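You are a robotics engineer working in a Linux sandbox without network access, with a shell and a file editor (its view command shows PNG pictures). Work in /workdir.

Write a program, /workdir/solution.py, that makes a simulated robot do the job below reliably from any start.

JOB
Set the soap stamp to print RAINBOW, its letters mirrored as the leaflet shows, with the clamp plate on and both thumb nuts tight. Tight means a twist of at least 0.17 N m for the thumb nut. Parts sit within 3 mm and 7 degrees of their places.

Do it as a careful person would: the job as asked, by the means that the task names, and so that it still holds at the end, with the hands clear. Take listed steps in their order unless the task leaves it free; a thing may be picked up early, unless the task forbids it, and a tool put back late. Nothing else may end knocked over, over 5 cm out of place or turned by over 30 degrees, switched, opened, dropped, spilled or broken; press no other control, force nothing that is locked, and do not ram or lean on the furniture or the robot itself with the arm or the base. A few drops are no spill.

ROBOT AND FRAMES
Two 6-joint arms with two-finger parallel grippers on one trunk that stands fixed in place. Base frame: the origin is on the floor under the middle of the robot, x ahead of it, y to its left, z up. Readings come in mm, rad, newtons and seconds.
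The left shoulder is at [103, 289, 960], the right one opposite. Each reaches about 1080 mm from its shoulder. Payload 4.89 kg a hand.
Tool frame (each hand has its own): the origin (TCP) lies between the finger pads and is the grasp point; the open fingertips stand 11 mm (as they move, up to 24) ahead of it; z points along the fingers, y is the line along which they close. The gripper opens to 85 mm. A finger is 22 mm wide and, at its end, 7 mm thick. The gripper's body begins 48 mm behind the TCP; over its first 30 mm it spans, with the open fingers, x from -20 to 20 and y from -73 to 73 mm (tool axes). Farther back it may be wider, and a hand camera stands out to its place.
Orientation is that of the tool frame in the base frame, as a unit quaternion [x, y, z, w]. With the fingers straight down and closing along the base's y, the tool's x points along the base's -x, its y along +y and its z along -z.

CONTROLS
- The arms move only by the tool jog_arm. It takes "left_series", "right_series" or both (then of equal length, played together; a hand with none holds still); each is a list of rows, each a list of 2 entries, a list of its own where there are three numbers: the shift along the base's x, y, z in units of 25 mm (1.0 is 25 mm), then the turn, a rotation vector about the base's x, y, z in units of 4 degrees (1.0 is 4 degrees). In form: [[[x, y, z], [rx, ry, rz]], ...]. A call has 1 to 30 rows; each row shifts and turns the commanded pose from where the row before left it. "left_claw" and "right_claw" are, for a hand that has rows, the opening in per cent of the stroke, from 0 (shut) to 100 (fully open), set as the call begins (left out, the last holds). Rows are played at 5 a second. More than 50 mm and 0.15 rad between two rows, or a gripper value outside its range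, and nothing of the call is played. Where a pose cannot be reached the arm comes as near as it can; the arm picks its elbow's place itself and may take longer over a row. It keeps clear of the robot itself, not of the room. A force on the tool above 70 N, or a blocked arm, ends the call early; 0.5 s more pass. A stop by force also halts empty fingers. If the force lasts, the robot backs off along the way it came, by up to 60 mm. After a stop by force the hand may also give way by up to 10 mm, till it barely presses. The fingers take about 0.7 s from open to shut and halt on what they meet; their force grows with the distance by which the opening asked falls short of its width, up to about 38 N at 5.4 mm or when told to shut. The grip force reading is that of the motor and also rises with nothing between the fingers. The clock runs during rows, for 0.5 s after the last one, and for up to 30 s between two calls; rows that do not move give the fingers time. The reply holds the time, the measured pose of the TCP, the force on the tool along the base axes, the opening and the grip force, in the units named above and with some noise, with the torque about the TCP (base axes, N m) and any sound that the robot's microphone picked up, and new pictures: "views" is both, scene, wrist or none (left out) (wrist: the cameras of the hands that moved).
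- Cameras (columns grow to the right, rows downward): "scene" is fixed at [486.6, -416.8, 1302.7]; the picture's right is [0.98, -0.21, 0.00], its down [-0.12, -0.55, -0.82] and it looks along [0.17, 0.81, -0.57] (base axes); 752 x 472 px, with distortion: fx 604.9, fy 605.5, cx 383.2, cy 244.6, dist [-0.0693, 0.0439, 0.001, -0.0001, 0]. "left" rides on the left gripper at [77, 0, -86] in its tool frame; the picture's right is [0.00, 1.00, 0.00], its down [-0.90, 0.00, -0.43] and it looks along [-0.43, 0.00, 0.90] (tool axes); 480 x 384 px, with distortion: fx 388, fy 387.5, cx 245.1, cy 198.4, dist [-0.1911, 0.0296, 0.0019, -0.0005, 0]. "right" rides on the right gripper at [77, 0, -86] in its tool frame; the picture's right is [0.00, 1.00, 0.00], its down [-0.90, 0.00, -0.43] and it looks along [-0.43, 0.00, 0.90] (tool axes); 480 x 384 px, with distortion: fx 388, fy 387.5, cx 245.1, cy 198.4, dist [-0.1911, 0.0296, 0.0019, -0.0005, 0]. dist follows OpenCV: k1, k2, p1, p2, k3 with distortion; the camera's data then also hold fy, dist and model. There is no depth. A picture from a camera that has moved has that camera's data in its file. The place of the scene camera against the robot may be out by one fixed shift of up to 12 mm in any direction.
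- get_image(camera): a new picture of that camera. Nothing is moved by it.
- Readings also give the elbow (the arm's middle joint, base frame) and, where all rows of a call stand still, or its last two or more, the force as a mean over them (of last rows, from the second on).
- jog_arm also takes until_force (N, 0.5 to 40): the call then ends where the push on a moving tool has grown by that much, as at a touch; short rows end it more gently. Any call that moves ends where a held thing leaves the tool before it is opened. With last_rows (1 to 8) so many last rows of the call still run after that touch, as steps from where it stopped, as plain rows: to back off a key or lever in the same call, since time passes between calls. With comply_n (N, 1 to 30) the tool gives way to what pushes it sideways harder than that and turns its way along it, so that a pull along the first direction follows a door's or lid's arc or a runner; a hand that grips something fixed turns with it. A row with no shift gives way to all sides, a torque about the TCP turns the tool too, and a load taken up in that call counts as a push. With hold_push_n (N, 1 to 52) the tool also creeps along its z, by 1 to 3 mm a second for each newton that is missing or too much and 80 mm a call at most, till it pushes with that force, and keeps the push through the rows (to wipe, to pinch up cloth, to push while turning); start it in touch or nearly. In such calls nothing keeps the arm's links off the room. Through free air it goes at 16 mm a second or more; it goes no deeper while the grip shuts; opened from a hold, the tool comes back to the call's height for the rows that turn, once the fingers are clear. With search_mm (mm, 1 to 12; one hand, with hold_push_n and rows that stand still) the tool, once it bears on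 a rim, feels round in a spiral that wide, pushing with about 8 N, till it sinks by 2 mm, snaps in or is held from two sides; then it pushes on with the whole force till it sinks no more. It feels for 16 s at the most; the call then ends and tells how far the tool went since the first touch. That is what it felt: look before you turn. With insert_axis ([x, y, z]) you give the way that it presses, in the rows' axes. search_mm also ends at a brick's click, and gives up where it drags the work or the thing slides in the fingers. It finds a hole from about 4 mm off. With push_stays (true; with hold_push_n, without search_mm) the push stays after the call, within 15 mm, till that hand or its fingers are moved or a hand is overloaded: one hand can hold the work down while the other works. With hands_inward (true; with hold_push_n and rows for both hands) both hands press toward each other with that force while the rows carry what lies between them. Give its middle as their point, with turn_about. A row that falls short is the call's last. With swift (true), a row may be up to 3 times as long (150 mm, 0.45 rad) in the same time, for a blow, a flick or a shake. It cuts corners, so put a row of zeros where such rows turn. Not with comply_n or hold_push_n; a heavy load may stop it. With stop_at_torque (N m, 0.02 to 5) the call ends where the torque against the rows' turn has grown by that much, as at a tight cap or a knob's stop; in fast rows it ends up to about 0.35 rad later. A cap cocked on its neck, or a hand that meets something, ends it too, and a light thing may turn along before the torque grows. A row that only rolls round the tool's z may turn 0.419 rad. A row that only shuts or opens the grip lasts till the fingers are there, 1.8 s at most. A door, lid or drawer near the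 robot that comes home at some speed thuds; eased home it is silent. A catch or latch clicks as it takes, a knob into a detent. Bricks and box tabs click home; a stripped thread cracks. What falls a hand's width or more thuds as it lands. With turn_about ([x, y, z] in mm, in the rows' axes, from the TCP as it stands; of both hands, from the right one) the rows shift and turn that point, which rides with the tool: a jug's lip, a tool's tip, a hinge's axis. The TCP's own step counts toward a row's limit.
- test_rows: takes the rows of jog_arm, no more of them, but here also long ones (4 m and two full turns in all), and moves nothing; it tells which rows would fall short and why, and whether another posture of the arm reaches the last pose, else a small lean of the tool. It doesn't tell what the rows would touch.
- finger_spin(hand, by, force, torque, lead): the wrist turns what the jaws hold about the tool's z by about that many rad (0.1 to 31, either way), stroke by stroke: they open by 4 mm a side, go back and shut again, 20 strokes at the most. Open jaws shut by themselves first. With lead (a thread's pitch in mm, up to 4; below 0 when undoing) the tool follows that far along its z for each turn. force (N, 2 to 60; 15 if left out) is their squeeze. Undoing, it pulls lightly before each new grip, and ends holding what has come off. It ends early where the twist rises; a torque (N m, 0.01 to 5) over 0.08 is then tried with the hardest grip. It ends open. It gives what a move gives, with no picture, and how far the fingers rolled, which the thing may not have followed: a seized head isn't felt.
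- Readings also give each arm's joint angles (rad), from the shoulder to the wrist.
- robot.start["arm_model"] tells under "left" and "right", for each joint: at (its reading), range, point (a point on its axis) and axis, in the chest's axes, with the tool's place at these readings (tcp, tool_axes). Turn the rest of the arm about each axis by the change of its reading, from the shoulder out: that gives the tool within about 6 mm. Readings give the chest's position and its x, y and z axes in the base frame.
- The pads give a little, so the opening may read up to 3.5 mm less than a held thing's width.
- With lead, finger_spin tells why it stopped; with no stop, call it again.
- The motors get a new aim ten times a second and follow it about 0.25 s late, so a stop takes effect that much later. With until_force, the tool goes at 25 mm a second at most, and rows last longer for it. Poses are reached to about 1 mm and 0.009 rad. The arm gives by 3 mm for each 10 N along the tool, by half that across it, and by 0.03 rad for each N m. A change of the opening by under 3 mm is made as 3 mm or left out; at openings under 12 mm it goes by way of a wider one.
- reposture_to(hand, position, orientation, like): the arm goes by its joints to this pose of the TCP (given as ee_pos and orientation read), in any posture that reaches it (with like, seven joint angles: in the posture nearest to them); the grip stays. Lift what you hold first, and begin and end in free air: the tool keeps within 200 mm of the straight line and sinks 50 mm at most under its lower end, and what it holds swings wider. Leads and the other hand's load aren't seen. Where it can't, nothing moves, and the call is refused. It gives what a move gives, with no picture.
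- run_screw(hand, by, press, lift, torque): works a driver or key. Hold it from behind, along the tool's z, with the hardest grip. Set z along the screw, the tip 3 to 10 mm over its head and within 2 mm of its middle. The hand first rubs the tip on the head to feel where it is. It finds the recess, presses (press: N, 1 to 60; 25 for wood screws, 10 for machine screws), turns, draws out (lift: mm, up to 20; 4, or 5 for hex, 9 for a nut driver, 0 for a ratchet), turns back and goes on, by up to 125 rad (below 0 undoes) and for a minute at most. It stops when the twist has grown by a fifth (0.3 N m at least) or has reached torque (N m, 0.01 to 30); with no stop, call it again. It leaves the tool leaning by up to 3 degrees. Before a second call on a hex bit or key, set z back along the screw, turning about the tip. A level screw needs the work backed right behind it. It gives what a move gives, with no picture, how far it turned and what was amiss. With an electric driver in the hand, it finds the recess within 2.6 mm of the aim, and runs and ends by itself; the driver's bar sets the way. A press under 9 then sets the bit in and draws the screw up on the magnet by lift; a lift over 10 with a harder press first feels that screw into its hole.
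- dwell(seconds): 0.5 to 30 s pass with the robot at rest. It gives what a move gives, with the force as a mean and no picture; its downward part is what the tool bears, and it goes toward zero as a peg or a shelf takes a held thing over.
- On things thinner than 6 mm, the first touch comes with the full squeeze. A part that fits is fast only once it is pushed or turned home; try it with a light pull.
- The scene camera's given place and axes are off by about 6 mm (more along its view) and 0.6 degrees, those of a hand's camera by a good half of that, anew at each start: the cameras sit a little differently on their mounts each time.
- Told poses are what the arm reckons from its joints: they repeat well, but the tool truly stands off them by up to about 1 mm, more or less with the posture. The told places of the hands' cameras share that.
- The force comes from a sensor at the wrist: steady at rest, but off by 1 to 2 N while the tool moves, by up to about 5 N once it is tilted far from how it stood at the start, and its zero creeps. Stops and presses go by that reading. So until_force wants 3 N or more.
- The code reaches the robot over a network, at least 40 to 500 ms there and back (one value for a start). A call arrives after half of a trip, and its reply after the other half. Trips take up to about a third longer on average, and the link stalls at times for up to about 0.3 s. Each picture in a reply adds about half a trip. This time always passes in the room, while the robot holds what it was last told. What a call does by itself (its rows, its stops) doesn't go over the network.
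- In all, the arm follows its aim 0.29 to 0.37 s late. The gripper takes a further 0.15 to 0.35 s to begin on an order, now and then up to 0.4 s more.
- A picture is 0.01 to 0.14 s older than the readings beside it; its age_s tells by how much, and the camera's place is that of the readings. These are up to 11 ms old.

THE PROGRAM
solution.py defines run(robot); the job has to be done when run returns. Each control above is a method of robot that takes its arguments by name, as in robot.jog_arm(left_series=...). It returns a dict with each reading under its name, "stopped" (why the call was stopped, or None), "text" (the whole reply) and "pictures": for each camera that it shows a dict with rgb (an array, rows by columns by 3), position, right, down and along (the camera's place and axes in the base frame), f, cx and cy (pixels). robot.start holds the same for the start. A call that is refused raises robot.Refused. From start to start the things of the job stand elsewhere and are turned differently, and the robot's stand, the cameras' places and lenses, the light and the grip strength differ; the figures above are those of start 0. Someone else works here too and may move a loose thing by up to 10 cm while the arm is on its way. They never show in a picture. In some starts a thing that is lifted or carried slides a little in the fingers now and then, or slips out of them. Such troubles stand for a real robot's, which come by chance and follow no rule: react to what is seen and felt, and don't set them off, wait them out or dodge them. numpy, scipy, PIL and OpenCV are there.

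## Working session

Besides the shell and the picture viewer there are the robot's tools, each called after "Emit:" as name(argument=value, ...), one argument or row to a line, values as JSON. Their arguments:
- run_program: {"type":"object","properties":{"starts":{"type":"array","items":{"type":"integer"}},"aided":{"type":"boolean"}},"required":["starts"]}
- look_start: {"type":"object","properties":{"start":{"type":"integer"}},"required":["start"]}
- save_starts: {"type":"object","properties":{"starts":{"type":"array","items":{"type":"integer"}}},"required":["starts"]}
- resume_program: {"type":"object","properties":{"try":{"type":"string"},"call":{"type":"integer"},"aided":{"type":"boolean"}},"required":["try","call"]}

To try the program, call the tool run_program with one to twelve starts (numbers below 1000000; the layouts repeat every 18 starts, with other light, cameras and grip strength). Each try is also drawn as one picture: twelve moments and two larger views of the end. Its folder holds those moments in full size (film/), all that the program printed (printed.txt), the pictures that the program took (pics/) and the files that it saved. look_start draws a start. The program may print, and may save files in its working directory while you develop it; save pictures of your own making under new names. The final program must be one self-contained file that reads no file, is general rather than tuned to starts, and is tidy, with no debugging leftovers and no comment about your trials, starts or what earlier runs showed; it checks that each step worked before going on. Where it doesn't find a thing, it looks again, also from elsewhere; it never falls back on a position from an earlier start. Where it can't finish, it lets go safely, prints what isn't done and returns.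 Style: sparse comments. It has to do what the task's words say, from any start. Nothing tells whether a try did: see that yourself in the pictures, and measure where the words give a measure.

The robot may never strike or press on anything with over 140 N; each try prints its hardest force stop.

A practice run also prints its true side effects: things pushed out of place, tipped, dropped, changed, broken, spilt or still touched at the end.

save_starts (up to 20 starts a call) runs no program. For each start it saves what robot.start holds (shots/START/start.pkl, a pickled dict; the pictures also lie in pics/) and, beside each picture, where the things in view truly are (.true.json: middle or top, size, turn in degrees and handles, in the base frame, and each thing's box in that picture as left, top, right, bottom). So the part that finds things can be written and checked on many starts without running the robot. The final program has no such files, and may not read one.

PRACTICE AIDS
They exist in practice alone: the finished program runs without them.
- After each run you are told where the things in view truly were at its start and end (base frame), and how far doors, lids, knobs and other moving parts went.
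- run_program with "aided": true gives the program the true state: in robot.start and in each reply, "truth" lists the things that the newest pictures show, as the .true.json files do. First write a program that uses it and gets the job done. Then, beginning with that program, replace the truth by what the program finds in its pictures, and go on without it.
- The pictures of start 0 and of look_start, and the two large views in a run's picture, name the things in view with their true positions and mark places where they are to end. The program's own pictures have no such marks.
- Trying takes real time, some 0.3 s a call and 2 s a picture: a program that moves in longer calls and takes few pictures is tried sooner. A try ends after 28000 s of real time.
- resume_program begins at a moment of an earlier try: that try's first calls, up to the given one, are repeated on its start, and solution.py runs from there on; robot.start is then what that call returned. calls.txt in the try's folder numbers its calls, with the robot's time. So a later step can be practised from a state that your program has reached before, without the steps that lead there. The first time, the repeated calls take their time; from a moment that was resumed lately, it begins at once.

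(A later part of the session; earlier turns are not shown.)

```bash
cd /workdir && cat src/d_vision.py src/d_vision2.py
```

```text
# Fitting a shape's edges to pictures

FLAT = (5, 5, 0.001, 0.001, 0.001, 10)


def hidden(points, view, thing, others, grow):
    """Which points of a thing lie behind another thing."""
    behind = np.zeros(len(points), bool)
    for other in others:
        if other is not thing and distance(other.pose, thing.pose) < other.shape.radius + thing.shape.radius + 80:
            back = inv(other.pose)
            behind |= blocked(apply(back, points), apply(back, view.eye), other.shape.boxes, grow)
    return behind


def match_edges(view, thing, others, reach):
    """For the thing's edge points in sight: the points, the pixel gradient across the edge, and where the edge shows."""
    eye = apply(inv(thing.pose), view.eye)
    points, tangents = thing.shape.outline(eye)
    keep = ~blocked(points, eye, thing.shape.boxes, -0.25)
    points, tangents = apply(thing.pose, points[keep]), tangents[keep] @ thing.pose[:3, :3].T
    keep = view.sees(points) & ~hidden(points, view, thing, others, -0.3)
    uv = view.project(points)
    jacobian = np.stack([view.project(points + 0.1 * axis) - uv for axis in np.eye(3)], -1) / 0.1
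    along = np.einsum("nij,nj->ni", jacobian, tangents)
    keep &= norm(along) > 0.3 * view.focal[0] / norm(points - view.eye)
    if not keep.any():
        return np.zeros((0, 3)), np.zeros((0, 3)), np.zeros(0)
    points, uv, jacobian, along = points[keep], uv[keep], jacobian[keep], along[keep] / norm(along[keep])[:, None]
    across = along[:, ::-1] * (-1, 1)
    steps = np.arange(-reach - 1.25, reach + 1.3, 0.5)
    taps = uv[:, None, None] + across[:, None, None] * steps[:, None, None]
    profile = view.sample(taps + along[:, None, None] * np.arange(-1.5, 2)[:, None]).mean(2)
    strength, steps = norm(profile[:, 3:] - profile[:, :-3]), (steps[3:] + steps[:-3]) / 2
    before, middle, after = strength[:, :-2], strength[:, 1:-1], strength[:, 2:]
    peaks = np.where((middle >= before) & (middle > after) & (middle > 8), np.sqrt(middle), 0)
    pick = np.arange(len(points)), np.argmax(peaks * np.exp(-(steps[1:-1] / reach) ** 2), 1)
    offset = steps[1:-1][pick[1]] + 0.25 * (before - after)[pick] / np.minimum(before - 2 * middle + after, -1e-6)[pick]
    return points, np.einsum("ni,nij->nj", across, jacobian), np.where(peaks[pick] > 0, offset, np.nan)


def support(view, thing, others=()):
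    """The share of the thing's edge points in sight that lie on an edge of the picture, and their number."""
    offset = match_edges(view, thing, others, 2)[2]
    return float(np.nansum(np.exp(-(offset / 1.0) ** 2)) / max(len(offset), 1)), len(offset)


def twist_rows(points, gradient, frame):
    return np.hstack([gradient @ frame[:3, :3], np.radians(np.cross(points - place(frame), gradient)) @ frame[:3, :3]])


def solve(rows, offsets, spread, so_far, scale):
    prior, step = np.diag(1 / np.square(spread)), np.zeros(len(spread))
    for _ in range(8):
        weight = 1 / (1 + ((rows @ step - offsets) / scale) ** 2)
        step = np.linalg.solve(rows.T @ (rows * weight[:, None]) + prior, rows.T @ (weight * offsets) - prior @ so_far)
    return step


def nudge(frame, step):
    return frame @ shift(*step[:3]) @ turn(*step[3:]) @ inv(frame)


def fit(thing, views, others=(), spread=FLAT, axes=np.eye(4), reaches=(4, 2.5, 2, 1.5), softness=0.25):
    """Moves the thing till its edges match; spread is how far it may shift along and turn about the given axes."""
    total = np.zeros(6)
    for reach in reaches:
        frame = axes.copy()
        frame[:3, 3] = thing.middle
        points, gradient, offsets = map(np.concatenate, zip(*[match_edges(v, thing, others, reach) for v in views]))
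        found = np.isfinite(offsets)
        step = solve(twist_rows(points[found], gradient[found], frame), offsets[found], spread, total, reach * softness)
        thing.pose = nudge(frame, step) @ thing.pose
        total += step


def around(pose):
    return [pose @ shift(x, y) for x, y in ((0, 0), (2, 0), (-2, 0), (0, 2), (0, -2))]


def best_fit(thing, views, others, starts, **options):
    """Fits from several starting poses and keeps the one that matches best. Returns its support."""
    results = []
    for thing.pose in starts:
        fit(thing, views, others, **options)
        shares, counts = np.transpose([support(view, thing, others) for view in views])
        results.append((shares @ counts / (counts.sum() + 5), thing.pose))
    share, thing.pose = max(results, key=lambda result: result[0])
    return share


def calibrate(sightings):
    """Sets the camera's mount so that all sightings of a thing agree. Returns the table's height."""
    things, told, rays, heights = map(np.array, zip(*sightings))
    sigma = norm(rays) / 900
    mean = (things[:, None] == things) / sigma ** 2
    mean /= mean.sum(1, keepdims=True)

    def residuals(p):
        T = told @ nudge(np.eye(4), p[:6])
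        ray = np.einsum("nij,nj->ni", T[:, :3, :3], rays)
        spots = T[:, :2, 3] + ray[:, :2] * ((TABLE_HEIGHT + p[6] + heights - T[:, 2, 3]) / ray[:, 2])[:, None]
        return np.r_[((spots - mean @ spots) / sigma[:, None]).ravel(), p / (2.5, 2.5, 6, 0.4, 0.4, 0.4, 0.5)]

    p = least_squares(residuals, np.zeros(7), loss="soft_l1").x
    View.mount = nudge(np.eye(4), p[:6])
    calibrate.dbg = p, np.median(abs(residuals(p)[:-7] * np.repeat(sigma, 2))) #DBG
    return TABLE_HEIGHT + p[6]


# Finding things

def arc(x, y, radius_x, radius_y, start, end):
    return [(x + radius_x * np.cos(a), y + radius_y * np.sin(a)) for a in np.radians(np.linspace(start, end, 17))]


# The middle lines of the strokes of each mirrored letter, seen from above.
STROKES = dict(
    W=[[(-7.7, 7), (-3.7, -5), (0, 6), (3.7, -5), (7.7, 7)]],
    O=[arc(0, 0, 5.7, 5.7, 0, 360)],
    B=[[(3.7, -7), (3.7, 7)], [(3.7, 5.8)] + arc(0, 3.1, 2.4, 2.7, 90, 270) + [(3.7, 0.4)],
       arc(-0.6, -2.7, 3.2, 3.1, 90, 270) + [(3.7, -5.8)]],
    N=[[(-4.8, 7), (-4.8, -5.5), (4.8, 5.5), (4.8, -7)]],
    I=[[(0, -7), (0, 7)]],
    A=[[(-5.1, -7), (0, 5.5), (5.1, -7)], [(-3, -1.9), (3, -1.9)]],
    R=[[(4.3, -7), (4.3, 7)], [(4.3, 5.8)] + arc(1.7, 2.9, 2.9, 2.9, 90, 270) + [(4.3, 0)], [(1.5, -0.5), (-3.5, -7)]],
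    P=[[(3.5, -7), (3.5, 7)], [(3.5, 5.8)] + arc(0, 2.9, 3, 2.9, 90, 270) + [(3.5, 0)]],
    E=[[(2.8, -7), (2.8, 7)]] + [[(2.8, y), (-2.9, y)] for y in (-5.8, 0, 5.8)])
GLYPH_HEIGHT, GLYPH_STEP, GLYPH_HALF, GLYPH_PLAY = 35.0, 0.6, 18, 4


def glyph_ink(name, points):
    """1 on the letter and 0 beside it, at points of the block's frame."""
    gap = np.full(points.shape[:-1], np.inf)
    for stroke in STROKES[name]:
        for a, b in zip(np.array(stroke, float), np.array(stroke[1:], float)):
            t = np.clip((points[..., :2] - a) @ (b - a) / ((b - a) @ (b - a)), 0, 1)
            gap = np.minimum(gap, norm(points[..., :2] - a - t[..., None] * (b - a)))
    return 1 / (1 + np.exp(np.maximum(gap - 1.5, abs(points[..., 1]) - 7.2) / 0.35))


@lru_cache(None)
def glyph_templates():
    labels, inks, faces = list(product(STROKES, range(0, 360, 5))), [], []
    for name, angle in labels:
        points = grid(turn(z=-angle), GLYPH_HALF * GLYPH_STEP, GLYPH_HALF * GLYPH_STEP, GLYPH_STEP).reshape(-1, 3)
        inks.append(glyph_ink(name, points))
        faces.append((abs(points[:, 0]) < WIDTH[name] / 2 - 0.4) & (abs(points[:, 1]) < 8.6))
    disc = np.tile(norm(points) < 11.5, (len(labels), 1))
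    return labels, np.array(inks, np.float32), np.array(faces, np.float32), disc.astype(np.float32)


def correlation(patches, inks, masks):
    """Of each patch with each template, inside that template's mask."""
    patches = patches - patches.mean(1, keepdims=True)
    count = masks.sum(1)
    inks = (inks - ((inks * masks).sum(1) / count)[:, None]) * masks
    variance = np.square(patches) @ masks.T - np.square(patches @ masks.T) / count
    return patches @ inks.T / np.sqrt(np.maximum(variance, 1e-6)) / norm(inks)


def purple(rgb):
    return np.log((rgb[..., 0] + 8) ** 0.6 * (rgb[..., 2] + 8) ** 0.4 / (rgb[..., 1] + 8))


def read_glyph(view, frame):
    """The likeliest letters around the origin of a frame in the letters' plane: (score, name, pose of the block)."""
    labels, inks, faces, disc = glyph_templates()
    half, size = (GLYPH_HALF + GLYPH_PLAY) * GLYPH_STEP, 2 * GLYPH_HALF + 1
    rgb = view.sample(view.project(grid(frame, half, half, GLYPH_STEP)))
    hue, dark = [np.lib.stride_tricks.sliding_window_view(image, (size, size)).reshape(-1, size * size)
                 for image in (purple(rgb), -rgb[..., 1])]
    scores = (correlation(hue, inks, disc) + correlation(dark, inks, faces)) / 2
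    best, found = scores.max(0), []
    for k in np.argsort(-best):
        name, angle = labels[k]
        if best[k] < best.max() - 0.08:
            break
        period = 180 if name in SAME_BOTH_WAYS else 360
        if all(other != name or abs(wrap(angle - yaw(inv(frame) @ T), period)) > 17 for _, other, T in found):
            x, y = (np.array(divmod(scores[:, k].argmax(), 2 * GLYPH_PLAY + 1)) - GLYPH_PLAY) * GLYPH_STEP
            found.append((float(best[k]), name, frame @ shift(x, y, -GLYPH_HEIGHT) @ turn(z=angle)))
    return found[:10]


def glyph_match(view, thing):
    """How well the top of a block shows its letter; 0 for other things."""
    if thing.name not in WIDTH:
        return 0.0
    points = grid(shift(z=GLYPH_HEIGHT), WIDTH[thing.name] / 2 - 0.4, 8.4, 0.6).reshape(-1, 3)
    rgb, ink = view.sample(view.project(apply(thing.pose, points)))[None], glyph_ink(thing.name, points)[None]
    return float(correlation(np.vstack([purple(rgb), -rgb[..., 1]]), ink, np.ones_like(ink)).mean())


def fit_held(thing, view, others):
    """Finds how a thing sits in the fingers: it may have slid down or swung between the pads. Returns its support."""
    start, results = thing.pose, []
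    for drop, swing in product(np.arange(0, 17, 2.0), (0, -8, 8, -16, 16)):
        thing.pose = shift(z=-drop) @ nudge(view.tool @ shift(z=14), (0, 0, 0, 0, swing, 0)) @ start
        fit(thing, [view], others, (0.15, 0.001, 2, 0.001, 0.6, 0.001), view.tool, (3, 2, 1.5))
        share, count = support(view, thing, others)
        score = share * count / (count + 5) + glyph_match(view, thing) - 0.025 * abs(swing) - 0.004 * drop
        results.append((score, share, thing.pose))
    _, share, thing.pose = max(results, key=lambda result: result[0])
    return share


def table_map(view, room, height, step):
    """The view laid flat at a height over the table: points, colours, and where the table is in sight."""
    points = grid(shift(room.front + 190, room.left - 300, room.top + height), 215, 320, step)
    rgb, valid = view.flatten(points)
    return points, rgb, valid & room.holds(points, -20)


def in_sight(view, thing, others, radius=10):
    """Whether the top of a small thing shows whole and from not too low."""
    top = np.r_[thing.middle[:2], apply(thing.pose, thing.shape.hull)[:, 2].max()]
    ray = view.eye - top
    return (ray[2] > 0.64 * norm(ray) and view.sees(top + np.array(circle(radius, 0))[:, 0]).all()
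            and not hidden(top[None], view, thing, others, radius - 10)[0])


def find_blocks(view, room, others):
    points, rgb, valid = table_map(view, room, GLYPH_HEIGHT, 1.0)
    hue = purple(rgb) * valid
    ink = np.clip(cv2.GaussianBlur(hue, (0, 0), 1) - cv2.blur(hue, (41, 41)) / (cv2.blur(1.0 * valid, (41, 41)) + 1e-6), 0, 1)
    ink *= valid & (abs(warmth(rgb) - room.tone) < 0.55)
    blobs = [cv2.connectedComponentsWithStats(cv2.morphologyEx(np.uint8(ink > level), cv2.MORPH_CLOSE, np.ones((size, size))))
             for level, size in ((0.09, 5), (0.055, 3), (0.14, 1))]
    found = []
    for left, top, width, height, area in np.vstack([stats[1:] for _, _, stats, _ in blobs]):
        centre = points[top, left] + ((height - 1) / 2, (width - 1) / 2, 0)
        if not 15 < area < 420 or max(width, height) > 30 or any(norm((t.middle - centre)[:2]) < 9 for t in found):
            continue
        if not in_sight(view, Thing("I", shift(*centre[:2], room.top)), others):
            continue
        options = []
        for score, name, pose in read_glyph(view, shift(*centre)):
            if score > 0.58:
                block = Thing(name, pose, norm(view.eye - centre))
                fit(block, [view], others, (1.5, 1.5, 0.001, 0.001, 0.001, 6), reaches=(2.5, 2, 1.5))
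                options.append((score, support(view, block, others)[0], block))
        if options:
            score, share, block = max(options, key=lambda o: o[0] + 0.4 * o[1])
            block.dbg = score, share, options #DBG
            if score > 0.62 and share > 0.42:
                found.append(block)
    return found


def find_nuts(view, room, others):
    points, rgb, valid = table_map(view, room, 11, 1.0)
    brass = np.clip(np.maximum((warmth(rgb) - room.tone - 0.3) / 0.4, (rgb[..., 1] - 200) / 40), 0, 1)
    radius = norm(grid(np.eye(4), 20, 20, 1.0))
    kernel = 1.0 * ((radius > 4.5) & (radius < 12)) - 0.5 * ((radius > 14) & (radius < 20))
    response = cv2.filter2D(((2 * brass - 1) * valid).astype(np.float32), -1, kernel / abs(kernel).sum())
    found = []
    for at in np.argwhere((response > 0.45) & (response == cv2.dilate(response, np.ones((21, 21))))):
        nut = Thing("nut", shift(*points[tuple(at)][:2], room.top))
        nut.seen_from = norm(view.eye - nut.middle)
        if in_sight(view, nut, others) and all(distance(nut.pose, other.pose) > 15 for other in found):
            share = best_fit(nut, [view], others, around(nut.pose), spread=(3, 3, 0.001, 0.001, 0.001, 0.001))
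            hole, face = [np.median(view.sample(view.project(apply(nut.pose, circle(r, 14))))[..., 0]) for r in (1.5, 7)]
            flipped = Thing("nut", nut.pose @ shift(z=14) @ turn(x=180))
            share_flipped = best_fit(flipped, [view], others, around(flipped.pose), spread=(3, 3, 0.001, 0.001, 0.001, 0.001))
            nut.dbg = share, share_flipped, hole / face #DBG
            if share > max(0.4, share_flipped + 0.1) and hole < 0.6 * face:
                found.append(nut)
    return found


def find_bar(name, views, room, height):
    """Where the holder or the plate lies, roughly."""
    total, seen = 0, 0
    for view in views:
        points, rgb, valid = table_map(view, room, height, 2.0)
        cast = warmth(rgb) - room.tone
        if name == "plate":
            match = np.clip(-cast / 0.6, 0, 1)
        else:
            glare = rgb[..., 1] / np.median(rgb[..., 1][valid]) - 1.3 if valid.any() else 0
            match = np.clip(np.maximum(cast / 0.2, glare / 0.3), 0, 1)
        total, seen = total + (2 * match - 1) * valid, seen + valid
    evidence = (total / np.maximum(seen, 1) - 0.3 * (seen == 0)).astype(np.float32)
    half_x, half_y = SHAPES[name].hull.max(0)[:2]
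    best = (-np.inf, None)
    for angle in np.arange(-180, 0, 2.0):
        local = abs(grid(turn(z=-angle), 120, 120, 2.0))
        beyond = np.maximum(local[..., 0] - half_x, local[..., 1] - half_y)
        kernel = np.where(beyond < 0, 1.0, -1.0 * (beyond < 12))
        if name == "plate":
            kernel[(local[..., 0] < 55) & (local[..., 1] < 10)] = 0
        response = cv2.filter2D(evidence, -1, kernel / abs(kernel).sum(), borderType=cv2.BORDER_CONSTANT)
        at = np.unravel_index(response.argmax(), response.shape)
        if response[at] > best[0]:
            best = (response[at], shift(*points[at][:2], room.top) @ turn(z=angle))
    return best


# Finding a thing that has fallen and may lie any way up

@lru_cache(None)
def stances(name):
    """The poses in which a thing can lie on a level top, the upright one first."""
    turns = [turn()]
    if name in WIDTH:
        turns += [turn(y=90), turn(y=-90), turn(x=96.6), turn(x=-96.6), turn(x=180)]
    if name == "nut":
        turns += [turn(x=90) @ turn(z=angle) for angle in range(0, 360, 30)] + [turn(x=180)]
    shape = SHAPES[name]
    return [shift(*-apply(T, shape.centre)[:2], -apply(T, shape.hull)[:, 2].min()) @ T for T in turns]


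@lru_cache(None)
def aspects(name):
    """Many lines of sight; for each, pairs of points along the edges that show; and points inside the solid."""
    shape, random = SHAPES[name], np.random.default_rng(0)
    directions, pairs = Rotation.random(500, random).apply(UP), []
    for eye in shape.centre + 250 * directions:
        points, tangents = shape.outline(eye)
        shown = np.flatnonzero(~blocked(points, eye, shape.boxes, -0.25))
        pick = shown[np.linspace(0, len(shown) - 1, 48).astype(int)] if len(shown) else np.zeros(48, int)
        pairs.append([points[pick], points[pick] + tangents[pick]])
    low, high = shape.boxes[np.arange(16) % min(len(shape.boxes), 4)].transpose(1, 0, 2)
    inner = low + (high - low) * random.uniform(0.15, 0.85, (16, 3))
    return directions, np.array(pairs) - shape.centre, inner - shape.centre


class Clues:
    """What a view shows that the known things do not explain: edges, by their direction, and a thing's colour."""

    def __init__(self, name, view, room, others):
        self.name, self.view = name, view
        table = grid(shift(room.front + 190, room.left - 300, room.top), 220, 320, 2)
        uv = view.project(table[room.holds(table, -12)])
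        u, v = uv[view.inside(uv, 0)].round().astype(int).T
        on_table = np.zeros(view.rgb.shape[:2], np.uint8)
        on_table[v, u] = 1
        covered = 1 - view.free_mask() * cv2.dilate(on_table, np.ones((7, 7), np.uint8))
        for other in others:
            for part in other.shape.boxes:
                outline = view.project(apply(other.pose, corners([part]))).round().astype(np.int32)
                if other.shape.radius < 50:
                    cv2.fillConvexPoly(covered, cv2.convexHull(outline), 1)
            for u, v in view.project(apply(other.pose, other.shape.frame(apply(inv(other.pose), view.eye)))):
                cv2.circle(covered, (round(u), round(v)), 1, 1, -1)
        self.open = cv2.dilate(covered, np.ones((3, 3), np.uint8)) == 0
        image = cv2.GaussianBlur(np.sqrt(view.rgb), (0, 0), 0.8)
        gx, gy = cv2.Sobel(image, -1, 1, 0), cv2.Sobel(image, -1, 0, 1)
        angle = np.arctan2(2 * (gx * gy).sum(2), (gx * gx - gy * gy).sum(2)) / 2
        strength = norm(np.dstack([gx, gy]))
        strength *= 100 / max(4 * np.median(strength), 1.6)
        edges = self.open & (cv2.Canny(*[(strength * f(angle)).astype(np.int16) for f in (np.cos, np.sin)], 100, 200,
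                                       L2gradient=True) > 0)
        self.distances = np.array([cv2.distanceTransform(
            np.uint8(~(edges & (abs(wrap(np.degrees(angle) - 90 - 15 * k, 180)) < 20))), cv2.DIST_L2, 3) for k in range(12)])
        cast = cv2.GaussianBlur(warmth(view.rgb), (0, 0), 1) - room.tone
        glare = view.rgb[..., 1] / np.median(view.rgb[..., 1]) - 1.4
        colour = dict(plate=-cast / 0.5, nut=np.maximum(cast / 0.3 - 1, glare)).get(name, np.maximum(cast / 0.2, glare / 0.3))
        self.colour = np.clip(colour, 0, 1)
        self.interest = cv2.GaussianBlur(np.float32(edges * cv2.dilate(self.colour, np.ones((5, 5)))), (0, 0), 9)

    def look_up(self, image, points, default, *layer):
        uv = self.view.project(points)
        valid = self.view.inside(uv, 0)
        u, v = np.moveaxis(np.where(valid[..., None], uv.round(), 0).astype(int), -1, 0)
        return np.where(valid & self.open[v, u], image[(*layer, v, u)], default)

    def score(self, rotations, centres, blur):
        """How well each of many poses of the thing accounts for the clues."""
        directions, pairs, inner = aspects(self.name)
        pairs = pairs[np.argmax(rotations.inv().apply(self.view.eye - centres) @ directions.T, 1)]
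        matrices = rotations.as_matrix().transpose(0, 2, 1)
        points, ahead = (pairs[:, k] @ matrices + centres[:, None] for k in (0, 1))
        du, dv = np.moveaxis(self.view.project(ahead) - self.view.project(points), -1, 0)
        layer = np.round(np.degrees(np.arctan2(dv, du)) / 15).astype(int) % 12
        edges = 1 / (1 + (self.look_up(self.distances, points, 1.5 * blur, layer) / blur) ** 2)
        return edges.mean(1) * (0.3 + 0.7 * self.look_up(self.colour, inner @ matrices + centres[:, None], 0.5).mean(1))


def evolve(clues, rotations, centres, floor, random):
    """Breeds the poses that fit the clues best. Returns the best one."""
    shape = SHAPES[clues[0].name]
    spans = abs(shape.hull - shape.centre).max(0)
    levers = np.sqrt(spans @ spans - spans ** 2)
    box = corners(shape.boxes) - shape.centre
    for step in 5.0 * 0.75 ** np.arange(9):
        centres[:, 2] = np.maximum(centres[:, 2], floor - 1 - (rotations.as_matrix()[:, 2] @ box.T).min(1))
        order = np.argsort(-sum(clue.score(rotations, centres, 1 + step) for clue in clues))
        pose = shift(*centres[order[0]]) @ turn(*rotations[order[0]].as_rotvec(degrees=True)) @ shift(*-shape.centre)
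        parents = np.tile(order[:int(40 * step) + 10], 12)
        noise = 0.5 * step * random.normal(size=(len(parents), 6)) * (np.arange(len(parents)) >= len(parents) / 12)[:, None]
        rotations = rotations[parents] * Rotation.from_rotvec(noise[:, 3:] / levers)
        centres = centres[parents] + noise[:, :3]
    return pose


def find_strays(name, views, room, others):
    """Likely poses of a thing in these views: (its score in each view, the thing)."""
    clues, random = [Clues(name, view, room, others) for view in views], np.random.default_rng(0)
    count, seeds = 4000, []
    if name in ("holder", "plate"):
        pose = find_bar(name, views, room, 16)[1]
        for roll in (0, -30, 30):
            turns = random.normal((roll, 0, yaw(pose)), (12, 5, 3), (count, 3))
            seeds.append((Rotation.from_euler("xyz", turns, degrees=True), random.normal(place(pose) + 18 * UP, (6, 6, 12), (count, 3))))
    else:
        cells = np.vstack([grid(shift(room.front + 190, room.left - 300, room.top + z), 200, 300, 5).reshape(-1, 3)
                           for z in range(8, 60, 6)])
        cells = cells[room.holds(cells, 4)]
        interest = np.sort([clue.look_up(clue.interest, cells, 0.01) for clue in clues], 0)[-3:].prod(0)
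        resting = Rotation.from_matrix(np.array(stances(name))[:, :3, :3])
        for _ in range(4):
            centre = cells[interest.argmax()]
            interest[norm(cells - centre) < 28] = 0
            level = Rotation.from_rotvec(random.uniform(0, 2 * np.pi, (count, 1)) * UP) * resting[np.arange(count) % len(resting)]
            seeds += [(rotations, random.normal(centre, 6, (count, 3))) for rotations in (level, Rotation.random(count, random))]
    options = []
    for rotations, centres in seeds:
        thing = Thing(name, evolve(clues, rotations, centres, room.top, random))
        fit(thing, views, others, (1, 1, 1, 3, 3, 3), reaches=(2.5, 2, 1.5))
        rotation = Rotation.from_matrix(thing.pose[None, :3, :3])
        options.append(([clue.score(rotation, thing.middle[None], 1.5)[0] for clue in clues], thing))
    return options
```

```bash
cd /workdir && cat src/f_planner.py src/g_scene.py src/h_grasps.py; cat dev/stress.py dev/rec.py dev/ev.sh resume.sh; ls runs
```

```text
# Planning

CAMERA = np.array([77.0, 0.0, -86.0])
LEANS = [(0.0, 0.0)] + [(size * np.cos(a), size * np.sin(a)) for size in (12, 24) for a in np.arange(8) * np.pi / 4]


@lru_cache(None)
def hand_corners(opening):
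    return corners(hand_boxes(opening))


class Planner:
    """Keeps the hand, its load and the wrist clear of the room and of the known things."""

    def __init__(self, arm, room, things):
        self.arm, self.room, self.things = arm, room, things

    def clearance(self, tool, opening, load=None, skip=()):
        """Room to spare at a pose, negative where it is too tight. load: points of a held thing in the tool frame."""
        wrist, slack = self.arm.wrist(tool)
        opening = int(round(opening))
        points = apply(tool, hand_corners(opening))
        gap = min(slack, self.room.gap(wrist) - 58, self.room.gap(points) - 0.5)
        if gap < -30:
            return gap
        if load is not None:
            points = np.vstack([points, apply(tool, load)])
            gap = min(gap, self.room.gap(points[-len(load):]) + 1)
        low, high = points.min(0) - 10, points.max(0) + 10
        back = inv(tool)
        for thing in self.things:
            hull = apply(thing.pose, thing.shape.hull)
            if thing in skip or (hull.min(0) > high).any() or (hull.max(0) < low).any():
                continue
            gap = min(gap, box_gap(apply(back, hull), hand_boxes(opening)).min() - 2,
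                      box_gap(apply(inv(thing.pose), points), thing.shape.boxes).min() - 2)
        return gap

    def free(self, tool, opening, load=None, skip=()):
        return self.clearance(tool, opening, load, skip) >= 0

    def spots(self, thing, count=10):
        """Roomy places on the table over which the hand can turn, the nearest first."""
        points = grid(shift(self.room.front + 190, self.room.left - 300, self.room.top), 160, 260, 10).reshape(-1, 3)
        points = points[self.room.holds(points, 45)]
        lack = np.maximum(0, thing.shape.radius + (50 if thing.stray else 25) - self.footprints([thing]).query(points[:, :2])[0])
        found = []
        for point in points[np.argsort(norm(points - thing.middle) + 6 * lack)]:
            if len(found) < count and all(norm(point - place(T)) > 25 for T in found) and all(
                    self.clearance(shift(*point + 100 * UP) @ attitude(heading), 40) > 8 for heading in (-90, 0, 90)):
                found.append(shift(*point))
        return found

    def footprints(self, skip):
        return cKDTree(np.vstack([apply(t.pose, t.shape.hull)[:, :2] for t in self.things if t not in skip]))

    def vacant(self, thing, pose, footprints, margin=12):
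        hull = apply(pose, thing.shape.hull)
        return self.room.holds(hull, 10).all() and footprints.query(hull[:, :2])[0].min() > margin

    def hub(self, heading=0.0):
        return shift(self.room.front + 90, self.room.left - 340, self.room.top + 150) @ attitude(heading)

    def route(self, goal, opening, load=None):
        """Poses that lead from where the hand is to the goal: straight, over a higher way, or by the table's middle."""
        start = self.arm.pose
        ways = [[]]
        for height in (100, 150):
            ways.append([shift(z=max(0, self.room.top + height - T[2, 3])) @ T for T in (start, goal)])
        headings = [self.arm.split(T)[0] for T in (start, goal)]
        ways += [[ways[1][0], self.hub(headings[0]), self.hub(headings[1]), ways[1][1]],
                 [self.hub(headings[0]), self.hub(headings[1])]]
        least = min(0, self.clearance(start, opening, load) - 1)
        for way in ways:
            stops = [start] + way + [goal]
            legs = [(A, B) for A, B in zip(stops, stops[1:]) if abs(A - B).max() > 1e-6] or [(start, goal)]
            if all(self.clearance(T, opening, load) >= least for A, B in legs for T in self.arm.between(A, B, 10, 5)):
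                return [T for A, B in legs for T in self.arm.between(A, B)]
        raise Trouble("no free way for the hand")

    def viewpoint(self, target, span, heading, slant=0):
        """A free pose near the wished attitude whose camera sees the target from that distance."""
        sight = CAMERA + span * np.array([-np.sin(np.radians(20)), 0, np.cos(np.radians(20))])
        options = sorted(product(range(-180, 180, 30), LEANS), key=lambda o: abs(o[0]) / 4 + norm(o[1]))
        for swing, lean in options:
            T = shift(*target) @ attitude(heading + swing, lean) @ turn(y=-slant) @ shift(*-sight)
            if self.clearance(T, 85) > 5:
                return T
        raise Trouble("no free place to look from")


# What is known about the things

def title(name):
    return f"letter {name}" if name in WIDTH else name


def nearest_half_turn(pose, heading):
    """The pose of a thing that looks the same from both ends, taken the way round that is nearer to the heading."""
    return pose @ turn(z=180) if abs(wrap(yaw(pose) - heading)) > 90 else pose


def heading_between(A, B):
    """The turn about the upright that brings the attitude A nearest to B."""
    T = B @ inv(A)
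    return np.degrees(np.arctan2(T[1, 0] - T[0, 1], T[0, 0] + T[1, 1]))


class Scene:
    def __init__(self, view):
        self.room = Room(view)
        self.things, self.mounted, self.sightings = [], [], []
        self.holder, self.last_seen, self.glimpses, self.homes = None, {}, [], {}

    @property
    def loose(self):
        """The blocks and nuts that stand on the table."""
        return [t for t in self.things if t.name not in ("holder", "plate", "rest") and t not in self.mounted and not t.stray]

    def candidate(self, name):
        """The thing to take for that name. A fallen block can't be read, so it may be any letter."""
        free = [t for t in self.things if not t.misses and t not in self.mounted]
        options = [t for t in free if t.name == name] or [t for t in free if t.stray and {name, t.name} <= set(WIDTH)]
        return min(options, key=lambda t: (not t.stray, t.seen_from), default=None)

    def learn(self, views):
        """Measures the table, calibrates the camera and lists the things from a first round of views."""
        for _ in range(2):
            self.room.measure(views)
            self.things.clear()
            self.sightings.clear()
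            for view in views:
                self.observe(view, [])
            self.recalibrate()
        for name in ("holder", "plate"):
            self.locate(name, views)
        for thing in self.loose:
            if thing.misses or thing.seen_in and not in_sight(thing.seen_in, thing, self.things):
                self.things.remove(thing)

    def recalibrate(self):
        if len(self.sightings) > 12:
            top = calibrate(self.sightings)
            for thing in self.things:
                thing.pose = shift(z=top - self.room.top) @ thing.pose
            self.room.top = top

    def observe(self, view, held):
        """Brings the list of loose blocks and nuts up to date."""
        loose = self.loose
        fixed = [t for t in self.things if t not in loose and not t.misses] + held
        unseen = list(loose)
        for found in find_blocks(view, self.room, fixed) + find_nuts(view, self.room, fixed):
            if any(t.stray and norm(t.middle - found.middle) < 14 for t in fixed):
                continue
            thing = min((t for t in unseen if (t.name == "nut") == (found.name == "nut")),
                        key=lambda t: distance(t.pose, found.pose), default=None)
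            if thing is None or distance(thing.pose, found.pose) > 14:
                thing = found
                self.things.append(thing)
            else:
                unseen.remove(thing)
            if found.seen_from < thing.seen_from + 40 or distance(thing.pose, found.pose) > 4:
                if found.name in SAME_BOTH_WAYS:
                    found.pose = nearest_half_turn(found.pose, yaw(thing.pose))
                thing.name, thing.pose, thing.seen_from = found.name, found.pose, found.seen_from
            thing.misses, thing.seen_in = 0, view
            self.sightings.append((thing.number, view.told, apply(inv(view.pose), found.middle),
                                   found.middle[2] - self.room.top))
        for thing in unseen:
            if in_sight(view, thing, self.things + held, 15):
                thing.misses += 1
                if thing.misses > 1:
                    self.forget(thing)

    def forget(self, thing):
        self.things.remove(thing)
        self.last_seen[thing.name] = thing.middle

    def locate(self, name, views):
        """Looks for the holder or the plate anywhere in the views."""
        score, pose = find_bar(name, views, self.room, 12 if name == "holder" else 16)
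        options = []
        for height in (0,) if name == "holder" else (REST_HEIGHT, 0):
            bar = Thing(name, shift(z=height) @ pose)
            options.append((best_fit(bar, views, [], around(bar.pose), reaches=(8, 6, 4, 2.5, 2, 1.5)), height, bar.pose))
        share, height, pose = max(options, key=lambda option: option[0])
        dbg("locate", name, round(score, 2), round(share, 2), height, place(pose), round(yaw(pose), 1)) #DBG
        if score < 0.4 or share < 0.5:
            return
        self.admit(Thing(name, pose @ turn(z=180 * (yaw(pose) > 0))))
        if height:
            self.things.append(Thing("rest", shift(z=-height) @ pose))

    def admit(self, thing):
        """Lists a thing that has been found, in place of what was wrongly thought to be there."""
        for other in [t for t in self.things if t not in self.mounted and t.name not in ("holder", "rest")]:
            if other.name == thing.name == "plate" or (
                    other in self.loose and thing.shape.radius < 50 and norm(other.middle - thing.middle) < 12 + 18 * other.misses):
                self.forget(other)
        if thing.name == "holder":
            self.holder = self.holder or thing
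            self.put(self.holder, nearest_half_turn(thing.pose, yaw(self.holder.pose)))
        else:
            self.put(thing, thing.pose)

    def hunt(self, name, views):
        """Looks in several views of one place for a thing that may lie any way up, and for what it has knocked over."""
        for fixture in [t for t in self.things if t.name in ("holder", "rest") and not t.misses]:
            trial = Thing(fixture.name, fixture.pose)
            others = [t for t in self.things if t is not fixture]
            if best_fit(trial, views, others, around(trial.pose), reaches=(8, 5, 3, 2, 1.5)) > 0.5:
                self.put(fixture, trial.pose)
        standing = self.loose
        found = self.stray(name, views)
        if found and (found.stray or name in ("holder", "plate")):
            self.admit(found)
        for view in views:
            self.observe(view, [])
        knocked = [t.name for t in standing if t not in self.things]
        for other in knocked + [name] * (bool(knocked) and not found):
            self.admit_unread(self.stray(other, views))
        self.admit_unread(found)

    def admit_unread(self, thing):
        if thing and all(t.misses or norm(t.middle - thing.middle) > 8 for t in self.things):
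            thing.stray = True
            self.admit(thing)

    def stray(self, name, views):
        """A thing of that shape that the views show and that is not known yet, if there is one."""
        others = [t for t in self.things if not t.misses]
        options = find_strays(name, views, self.room, others)
        scores, thing = max(options, key=lambda option: np.mean(option[0]))
        dbg("  stray", name, np.round(scores, 2), thing.middle, thing.pose[2, :3], [round(float(np.mean(o[0])), 2) for o in options]) #DBG
        if np.mean(scores) < 0.5:
            scores, thing = max(options, key=lambda option: max(option[0]))
            self.glimpses += [thing.middle] * int(max(scores) > 0.55)
            return None
        thing.stray = True
        tops = [self.room.top] + [self.room.top + REST_HEIGHT] * (name == "plate")
        centre = shift(*thing.shape.centre)
        for top, (k, stance) in product(tops, enumerate(stances(name))):
            level = shift(*thing.middle[:2], top) @ turn(z=heading_between(stance, thing.pose)) @ stance
            if close(level @ centre, thing.pose @ centre, 2.2, 7):
                thing.pose, thing.stray = level, k > 0
                fit(thing, views, others, (1, 1, 0.001, 0.001, 0.001, 3), reaches=(2.5, 2, 1.5))
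                break
        return thing

    def put(self, thing, pose):
        """Notes where a thing is; what is mounted goes with the holder."""
        if thing is self.holder:
            for part in self.mounted:
                part.pose = pose @ inv(thing.pose) @ part.pose
        thing.pose, thing.misses = pose, 0
        if thing not in self.things:
            self.things.append(thing)

    def refit(self, thing, view, held=()):
        """Measures a thing again near its known place."""
        trial, others = Thing(thing.name, thing.pose), [t for t in self.things if t is not thing] + list(held)
        spread = (1, 1, 0.001, 0.001, 0.001, 150 / thing.shape.radius)
        share = best_fit(trial, [view], others, [thing.pose], spread=spread)
        if thing.name in ("holder", "plate"):
            fit(trial, [view], others, spread, reaches=(4, 4), softness=0.8)
        dbg("  refit", thing.name, share, support(view, trial, others)[1], glyph_match(view, trial), place(inv(thing.pose) @ trial.pose)[:2], yaw(inv(thing.pose) @ trial.pose)) #DBG
        if share < 0.38 or thing.name in WIDTH and not thing.stray and glyph_match(view, trial) < 0.35:
            thing.misses = 1
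            raise Trouble(f"the {title(thing.name)} is not where it was")
        self.put(thing, trial.pose)

    def shows(self, part, view):
        """Whether a mounted part shows at its place."""
        if part.name not in WIDTH:
            trial = Thing(part.name, part.pose)
            others = [t for t in self.things if t is not part]
            share = best_fit(trial, [view], others, [part.pose], spread=(0.5, 0.5, 1, 0.001, 0.001, 0.3))
            dbg("  shows", part.name, share, support(view, trial, others)[1], place(inv(part.pose) @ trial.pose)) #DBG
            return share > 0.4 and distance(trial.pose, part.pose) < 2.5
        for score, name, pose in read_glyph(view, part.pose @ shift(z=GLYPH_HEIGHT)):
            twist = wrap(yaw(inv(part.pose) @ pose), 180 if name in "NI" else 1 if name == "O" else 360)
            if name == part.name and score > 0.5 and abs(twist) <= 10:
                dbg("  shows", name, score, twist, place(inv(part.pose) @ pose)[:2]) #DBG
                return True
        return False


# Grasps

HOVER = shift(z=-60)
LIFT = shift(z=56)


class Grasp:
    """The pads close on a width along the y axis of a frame that is fixed in the thing.

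    The tool leans about that axis and is canted off it. The frame's origin lies side mm from the pads' middle
    and depth mm from their end. tool is the tool's pose in the thing's frame.
    """

    def __init__(self, frame, width, lean=0, side=0, depth=8, spare=12, cant=(0, 0)):
        self.frame, self.width, self.opening = frame, width, round(width + spare)
        self.tool = frame @ turn(x=cant[0]) @ turn(y=lean) @ turn(z=cant[1]) @ DOWN @ shift(side, 0, depth - fingertip(width))

    def squared(self, grip):
        """The pads draw the thing to their middle and turn it till its faces lie flat on them."""
        frame = grip @ self.frame
        twist = np.degrees(np.cross(frame[:3, 1], (0, 1, 0)))
        return nudge(shift(*place(frame)), np.r_[0, -frame[1, 3], 0, twist]) @ grip

    def closed(self):
        """This grasp as it is once the fingers have shut."""
        grasp = copy(self)
        grasp.tool = inv(self.squared(inv(self.tool)))
        return grasp

    def lowest(self, pose):
        return apply(pose @ self.tool, corners(finger_boxes(self.width)[:2]))[:, 2].min()

    def fits(self, shape):
        """Whether the fingers pass the thing and meet nothing of it but the faces meant."""
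        return all(box_gap(apply(inv(tool), shape.points), finger_boxes(opening)).min() > 1.5
                   for tool, opening in ((self.tool, self.opening), (self.closed().tool, self.width + 4)))


def slope(tool):
    return 180 - tilt(tool)


def fitting_grasps(name, pose):
    """The grasps with which a thing can go straight to its place, best first."""
    if name in WIDTH:
        # The fingers keep off the side that faces the letters set before.
        return [Grasp(shift(max(0, 12.5 - WIDTH[name] / 2), 0, 22) @ turn(z=heading), 18) for heading in (0, 180)]
    if name == "nut":
        return [Grasp(shift(z=12) @ turn(z=heading - yaw(pose)), 25) for heading in range(0, 360, 30)]
    options = product((0, 20, -20, 40, -40), (0, 180), (0, 10, -10, 20, -20, 30, -30))
    width, margin = (40, 1.5) if name == "plate" else (48, 3)
    grasps = []
    for x, heading, lean in sorted(options, key=lambda o: abs(o[0]) + abs(o[2])):
        grasp = Grasp(shift(x, 0, 8) @ turn(z=heading), width, lean, lean / 6)
        grasp.tool = shift(z=max(0, margin - grasp.lowest(np.eye(4)))) @ grasp.tool
        grasps.append(grasp)
    return grasps


def faces(name):
    """Pairs of faces that the pads can take: a frame between them, their distance, and how poor a hold they give."""
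    if name in WIDTH:
        return [(shift(z=22), 18, 0), (shift(z=22) @ turn(z=90), WIDTH[name], 0), (shift(z=18) @ turn(x=90), 36, 30)]
    if name == "nut":
        return [(shift(z=9.5) @ turn(z=a), 25, 0) for a in range(0, 180, 30)] + [(shift(z=7) @ turn(x=90), 14, 30)]
    if name == "holder":
        return [(shift(x, 0, 10), 48, abs(x)) for x in range(-40, 41, 20)]
    return ([(shift(x, 0, 4), 40, abs(x) / 2) for x in range(-90, 91, 15)]
            + [(shift(x, y, 4), 10, 25 + abs(x) / 2) for x in range(-40, 41, 20) for y in (-14.7, 14.7)])


def moving_grasps(name, pose, stance):
    """Grasps that take a thing from a pose to a stance on the table: groups of near variants, the best first."""
    groups = []
    for (frame, width, cost), heading, share, twist in product(faces(name), (0, 180), (0, 0.5, 1), (0, 22, -22)):
        frame = frame @ turn(z=heading)
        roll = -share * wrap(np.degrees(np.arctan2((pose @ frame)[2, 1], (pose @ frame)[2, 2])), 180)
        if (abs((stance @ frame)[2, 1]) > 0.15 or np.hypot(roll, twist) > 32 or (share and abs(roll) < 5)
                or (twist and name not in WIDTH)):
            continue
        for lean in range(-180, 180, 9):
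            steepest = max(slope(pose @ Grasp(frame, width, lean, cant=(roll, twist)).tool),
                           slope(stance @ Grasp(frame, width, lean).tool))
            if steepest < 57:
                groups.append((steepest + cost + 1.5 * abs(roll) + 3 * abs(twist), frame, width, lean, (roll, twist)))
    groups.sort(key=lambda group: group[0])
    # A flat thing that is turned over has to be let go a little above the table.
    for least, (_, frame, width, lean, cant) in product((1.3, -5) if name == "nut" else (1.3,), groups):
        variants = (Grasp(frame, width, lean, side, depth, spare, cant)
                    for spare, depth, side in product((12, 7), (8, 5, 2.5), (0, 5, -5, 9, -9)))
        yield (g for g in variants if g.closed().lowest(stance) > least and g.fits(SHAPES[name]))


# dev only: lets things fall in mid carry to practise the recovery
_go = Job.go
_DROPPED, _RNG = {}, None
_P = dict(plate=0.9, nut=0.7, holder=0.7)
def _stress_go(self, tool, opening=None, picture=False):
    global _RNG
    if _RNG is None: _RNG = np.random.default_rng(int(abs(self.robot.start["left_ee_pos"][0]) * 1000 + self.arm.reading["time_s"] * 10) + _SEED)
    if self.held and distance(self.arm.pose, tool) > 40:
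        key = (self.held.name, len(self.scene.mounted))
        if key not in _DROPPED:
            _DROPPED[key] = True
            if _RNG.random() < _P.get(self.held.name, 0.55):
                poses = self.planner.route(tool, self.arm.opening, apply(self.grip, self.held.shape.hull))
                k = int(round(min(1, _RNG.uniform(0, 1.15)) * len(poses)))
                at = ([self.arm.pose] + poses)[k]
                spin = _RNG.normal(0, 14 if self.held.shape.radius < 50 else 4, 2)
                T = shift(*place(at) + np.r_[_RNG.normal(0, 6, 2), 2]) @ turn(*spin) @ shift(*-place(at)) @ at
                if not self.planner.free(T, 60, apply(self.grip, self.held.shape.hull)): T = at
                self.arm.follow(poses[:max(k - 1, 0)] + self.arm.between(([self.arm.pose] + poses)[max(k - 1, 0)], T))
                dbg("DROP", self.held.name, self.load()[0].middle, spin, "in holder", place(inv(self.scene.holder.pose) @ self.held.pose))
                v = (place(tool) - place(self.arm.came_from)) * (1, 1, 0); v = v / max(norm(v), 1) * _RNG.uniform(0, 14)
                self.arm.jog([row(v)] * 3 + [STILL], self.grasp.width + 14)
                self.arm.jog([STILL] * 2, 0)
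                raise Trouble("dropped")
    return _go(self, tool, opening, picture)
Job.go = _stress_go
_SEED = 0


class _Rec:
    def __init__(s, robot):
        s._r = robot; s.log = []; s.start = robot.start; s.Refused = robot.Refused; s._add('start', {}, robot.start)
    def _add(s, name, kw, r):
        d = {k: v for k, v in r.items() if k != 'pictures'}
        d['pictures'] = {c: {k: (cv2.imencode('.png', np.asarray(v))[1] if k == 'rgb' else v) for k, v in p.items()} for c, p in (r.get('pictures') or {}).items() if c == 'left'}
        d['call'] = (name, kw); d['mount'] = View.mount.copy(); d['note'] = list(_NOTES); _NOTES.clear(); s.log.append(d)
    def __getattr__(s, name):
        f = getattr(s._r, name)
        def g(**kw):
            r = f(**kw); s._add(name, kw, r); return r
        return g
_NOTES, _LINES, _STATES = [], [], {}
_BASE = 0
def dbg(*a):
    _LINES.append(f"[{len(_REC.log) - 1 + _BASE}] " + " ".join(str(round(x, 2) if isinstance(x, float) else x) for x in a).replace('np.float64', ''))
def _pack(job):
    sc = job.scene
    everything = sc.things + [t for t in (sc.holder, job.held) if t is not None and t not in sc.things]
    ix = lambda t: None if t is None else everything.index(t)
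    return dict(things=[{k: (v if k != 'seen_in' else None) for k, v in t.__dict__.items() if k != 'dbg'} for t in everything], n=len(sc.things),
                mounted=[ix(t) for t in sc.mounted], holder=ix(sc.holder), last_seen=sc.last_seen, homes=sc.homes, held=ix(job.held), grip=job.grip,
                grasp=job.grasp and job.grasp.__dict__, room=dict(sc.room.__dict__), sightings=list(sc.sightings), mount=View.mount.copy(),
                arm={k: v for k, v in job.arm.__dict__.items() if k not in ('robot', 'reading')},
                job={k: v for k, v in job.__dict__.items() if k not in ('robot', 'arm', 'scene', 'room', 'planner', 'held', 'grip', 'grasp')})
def _unpack(d, robot):
    def make(c, f):
        o = c.__new__(c); o.__dict__.update(f); return o
    T = [make(Thing, f) for f in d['things']]; at = lambda i: None if i is None else T[i]
    for _ in range(2000): next(NUMBERS)
    room = make(Room, d['room']); View.mount = d['mount']
    sc = make(Scene, dict(room=room, things=T[:d['n']], mounted=[T[i] for i in d['mounted']], holder=at(d['holder']), last_seen=d.get('last_seen',{}), homes=d.get('homes',{}), glimpses=[], sightings=d['sightings']))
    arm = make(Arm, dict(d['arm'], robot=robot, reading=robot.start if robot else None))
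    return make(Job, dict(d['job'], robot=robot, arm=arm, scene=sc, room=room, planner=Planner(arm, room, sc.things), held=at(d['held']), grip=d['grip'], grasp=d['grasp'] and make(Grasp, d['grasp'])))
def checkpoint(job):
    import copy
    _STATES[len(_REC.log) - 1 + _BASE] = copy.deepcopy(_pack(job)); dbg('CHECKPOINT', len(job.scene.mounted), 't', job.arm.reading.get('time_s'))
_run = run
def run(robot):
    import pickle
    np.set_printoptions(precision=2, suppress=True, linewidth=200)
    global _REC, _BASE
    _REC = r = _Rec(robot)
    try:
        if '_RESUME' in globals():
            _BASE = _RESUME[1]
            job = _unpack(pickle.load(open(f'/workdir/runs/{_RESUME[0]}/states.pkl', 'rb'))[_BASE], r)
            if '_experiment' in globals(): _experiment(job)
            else: job.assemble()
        else: _run(r)
    finally:
        pickle.dump(r.log, open('log.pkl', 'wb')); pickle.dump(_STATES, open('states.pkl', 'wb')); open('dbg.txt', 'w').write("\n".join(_LINES) + "\n")
#!/bin/bash
# events of a run, compact
grep "TROUBLE\|stray\|take\|down\|DROP" /workdir/runs/$1/dbg.txt | sed -e 's/heading, lean//; s/array//g; s/(np.float64//g; s/\(\.[0-9]\)[0-9]*/\1/g; s/  */ /g; s/a move was stopped.*measured one/SLIP/; s/ t [0-9.]*$//; s/\[[0-9.]*, [0-9., ]*\]$//' | cut -c1-${2:-130}
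#!/bin/bash
# usage: resume.sh RUN CALL [extra files]
echo "_RESUME=('$1',$2)" > /tmp/_resume.py; shift; shift; ./build.sh /tmp/_resume.py "$@"
002_start1
003_start0
004_start0
005_start0
006_start0
007_start0
008_start0
009_start0
010_start17
011_start18
011_start19
011_start20
011_start21
011_start22
011_start23
011_start24
011_start25
011_start26
011_start27
011_start28
011_start29
012_start37
013_start40
013_start41
013_start42
013_start43
014_start56
014_start57
014_start63
014_start64
014_start65
014_start68
014_start70
014_start71
015_start57
015_start63
015_start64
015_start65
015_start71
016_start40
016_start72
016_start73
016_start74
016_start76
016_start80
016_start82
016_start84
016_start85
016_start86
016_start87
016_start88
017_start40
017_start76
017_start87
017_start88
018_start72
018_start73
018_start74
018_start80
```

```bash
cd /workdir; grep -h "spin" runs/017*/dbg.txt | cut -c1-260 | head -20
```

```text
[176]   spin None 18.5 [-0.12  0.43  2.58] ((-159.96413105133524), array([-0.42,  0.39]))
[177]   spin None 34.21 [-0.52  0.13  4.98] ((-160.07696680320507), array([0.6 , 0.57]))
[178]   spin the twist at the wrist rose to the torque asked for 38.47 [0.08 0.33 4.78] ((6.423251553414969), array([0.3 , 0.82]))
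[209]   spin None 18.68 [ 0.16 -0.56  1.85] ((-170.48222865961702), array([0.46, 0.04]))
[210]   spin None 34.38 [ 0.56 -0.06  3.95] ((-170.5963833700843), array([-0.36,  0.2 ]))
[211]   spin the twist at the wrist rose to the torque asked for 38.19 [0.16 0.04 4.15] ((-47.64579898505882), array([-0.27,  0.24]))
[190]   spin None 18.5 [1.84 0.5  2.9 ] ((-159.6055888578175), array([ 0.12, -0.68]))
[191]   spin None 34.21 [1.04 0.8  6.1 ] ((-159.71841370777443), array([-0.45, -0.08]))
[192]   spin the twist at the wrist rose to the torque asked for 38.4 [0.84 0.9  6.6 ] ((3.322224090379784), array([-0.32, -0.7 ]))
[324]   spin None 18.68 [ 1.19  0.1  -1.83] ((-169.55927672277554), array([-0.18,  0.67]))
[325]   spin None 34.38 [ 0.29  0.2  -1.83] ((-170.3584678438147), array([-0.32,  1.12]))
[326]   spin None 50.09 [-0.11 -0.01 -2.33] ((-170.3584678438147), array([-0.44,  1.11]))
[327]   spin None 62.66 [-0.31  0.09 -1.73] ((-170.2442382790764), array([0.1, 1.5]))
[328]   spin None 75.22 [-0.31  0.09 -1.53] ((-170.13002814644852), array([0.03, 1.04]))
[329]   spin None 90.93 [ 0.39 -0.4  -1.93] ((-170.3584678438147), array([0.1, 1.5]))
[298]   spin None 18.5 [0.56 0.26 2.64] ((-159.96413105133524), array([-0.01, -0.58]))
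[299]   spin None 34.21 [0.55 0.86 3.84] ((-159.83127830957858), array([-0.41, -0.31]))
[300]   spin the twist at the wrist rose to the torque asked for 37.73 [0.46 0.76 3.94] ((-27.90564663778632), array([-0.47, -0.47]))
[318]   spin None 18.68 [1.98 0.15 5.04] ((-170.13002814644852), array([-0.71,  0.28]))
[319]   spin None 34.38 [1.38 0.15 7.24] ((-170.3584678438147), array([-0.17,  0.68]))
```

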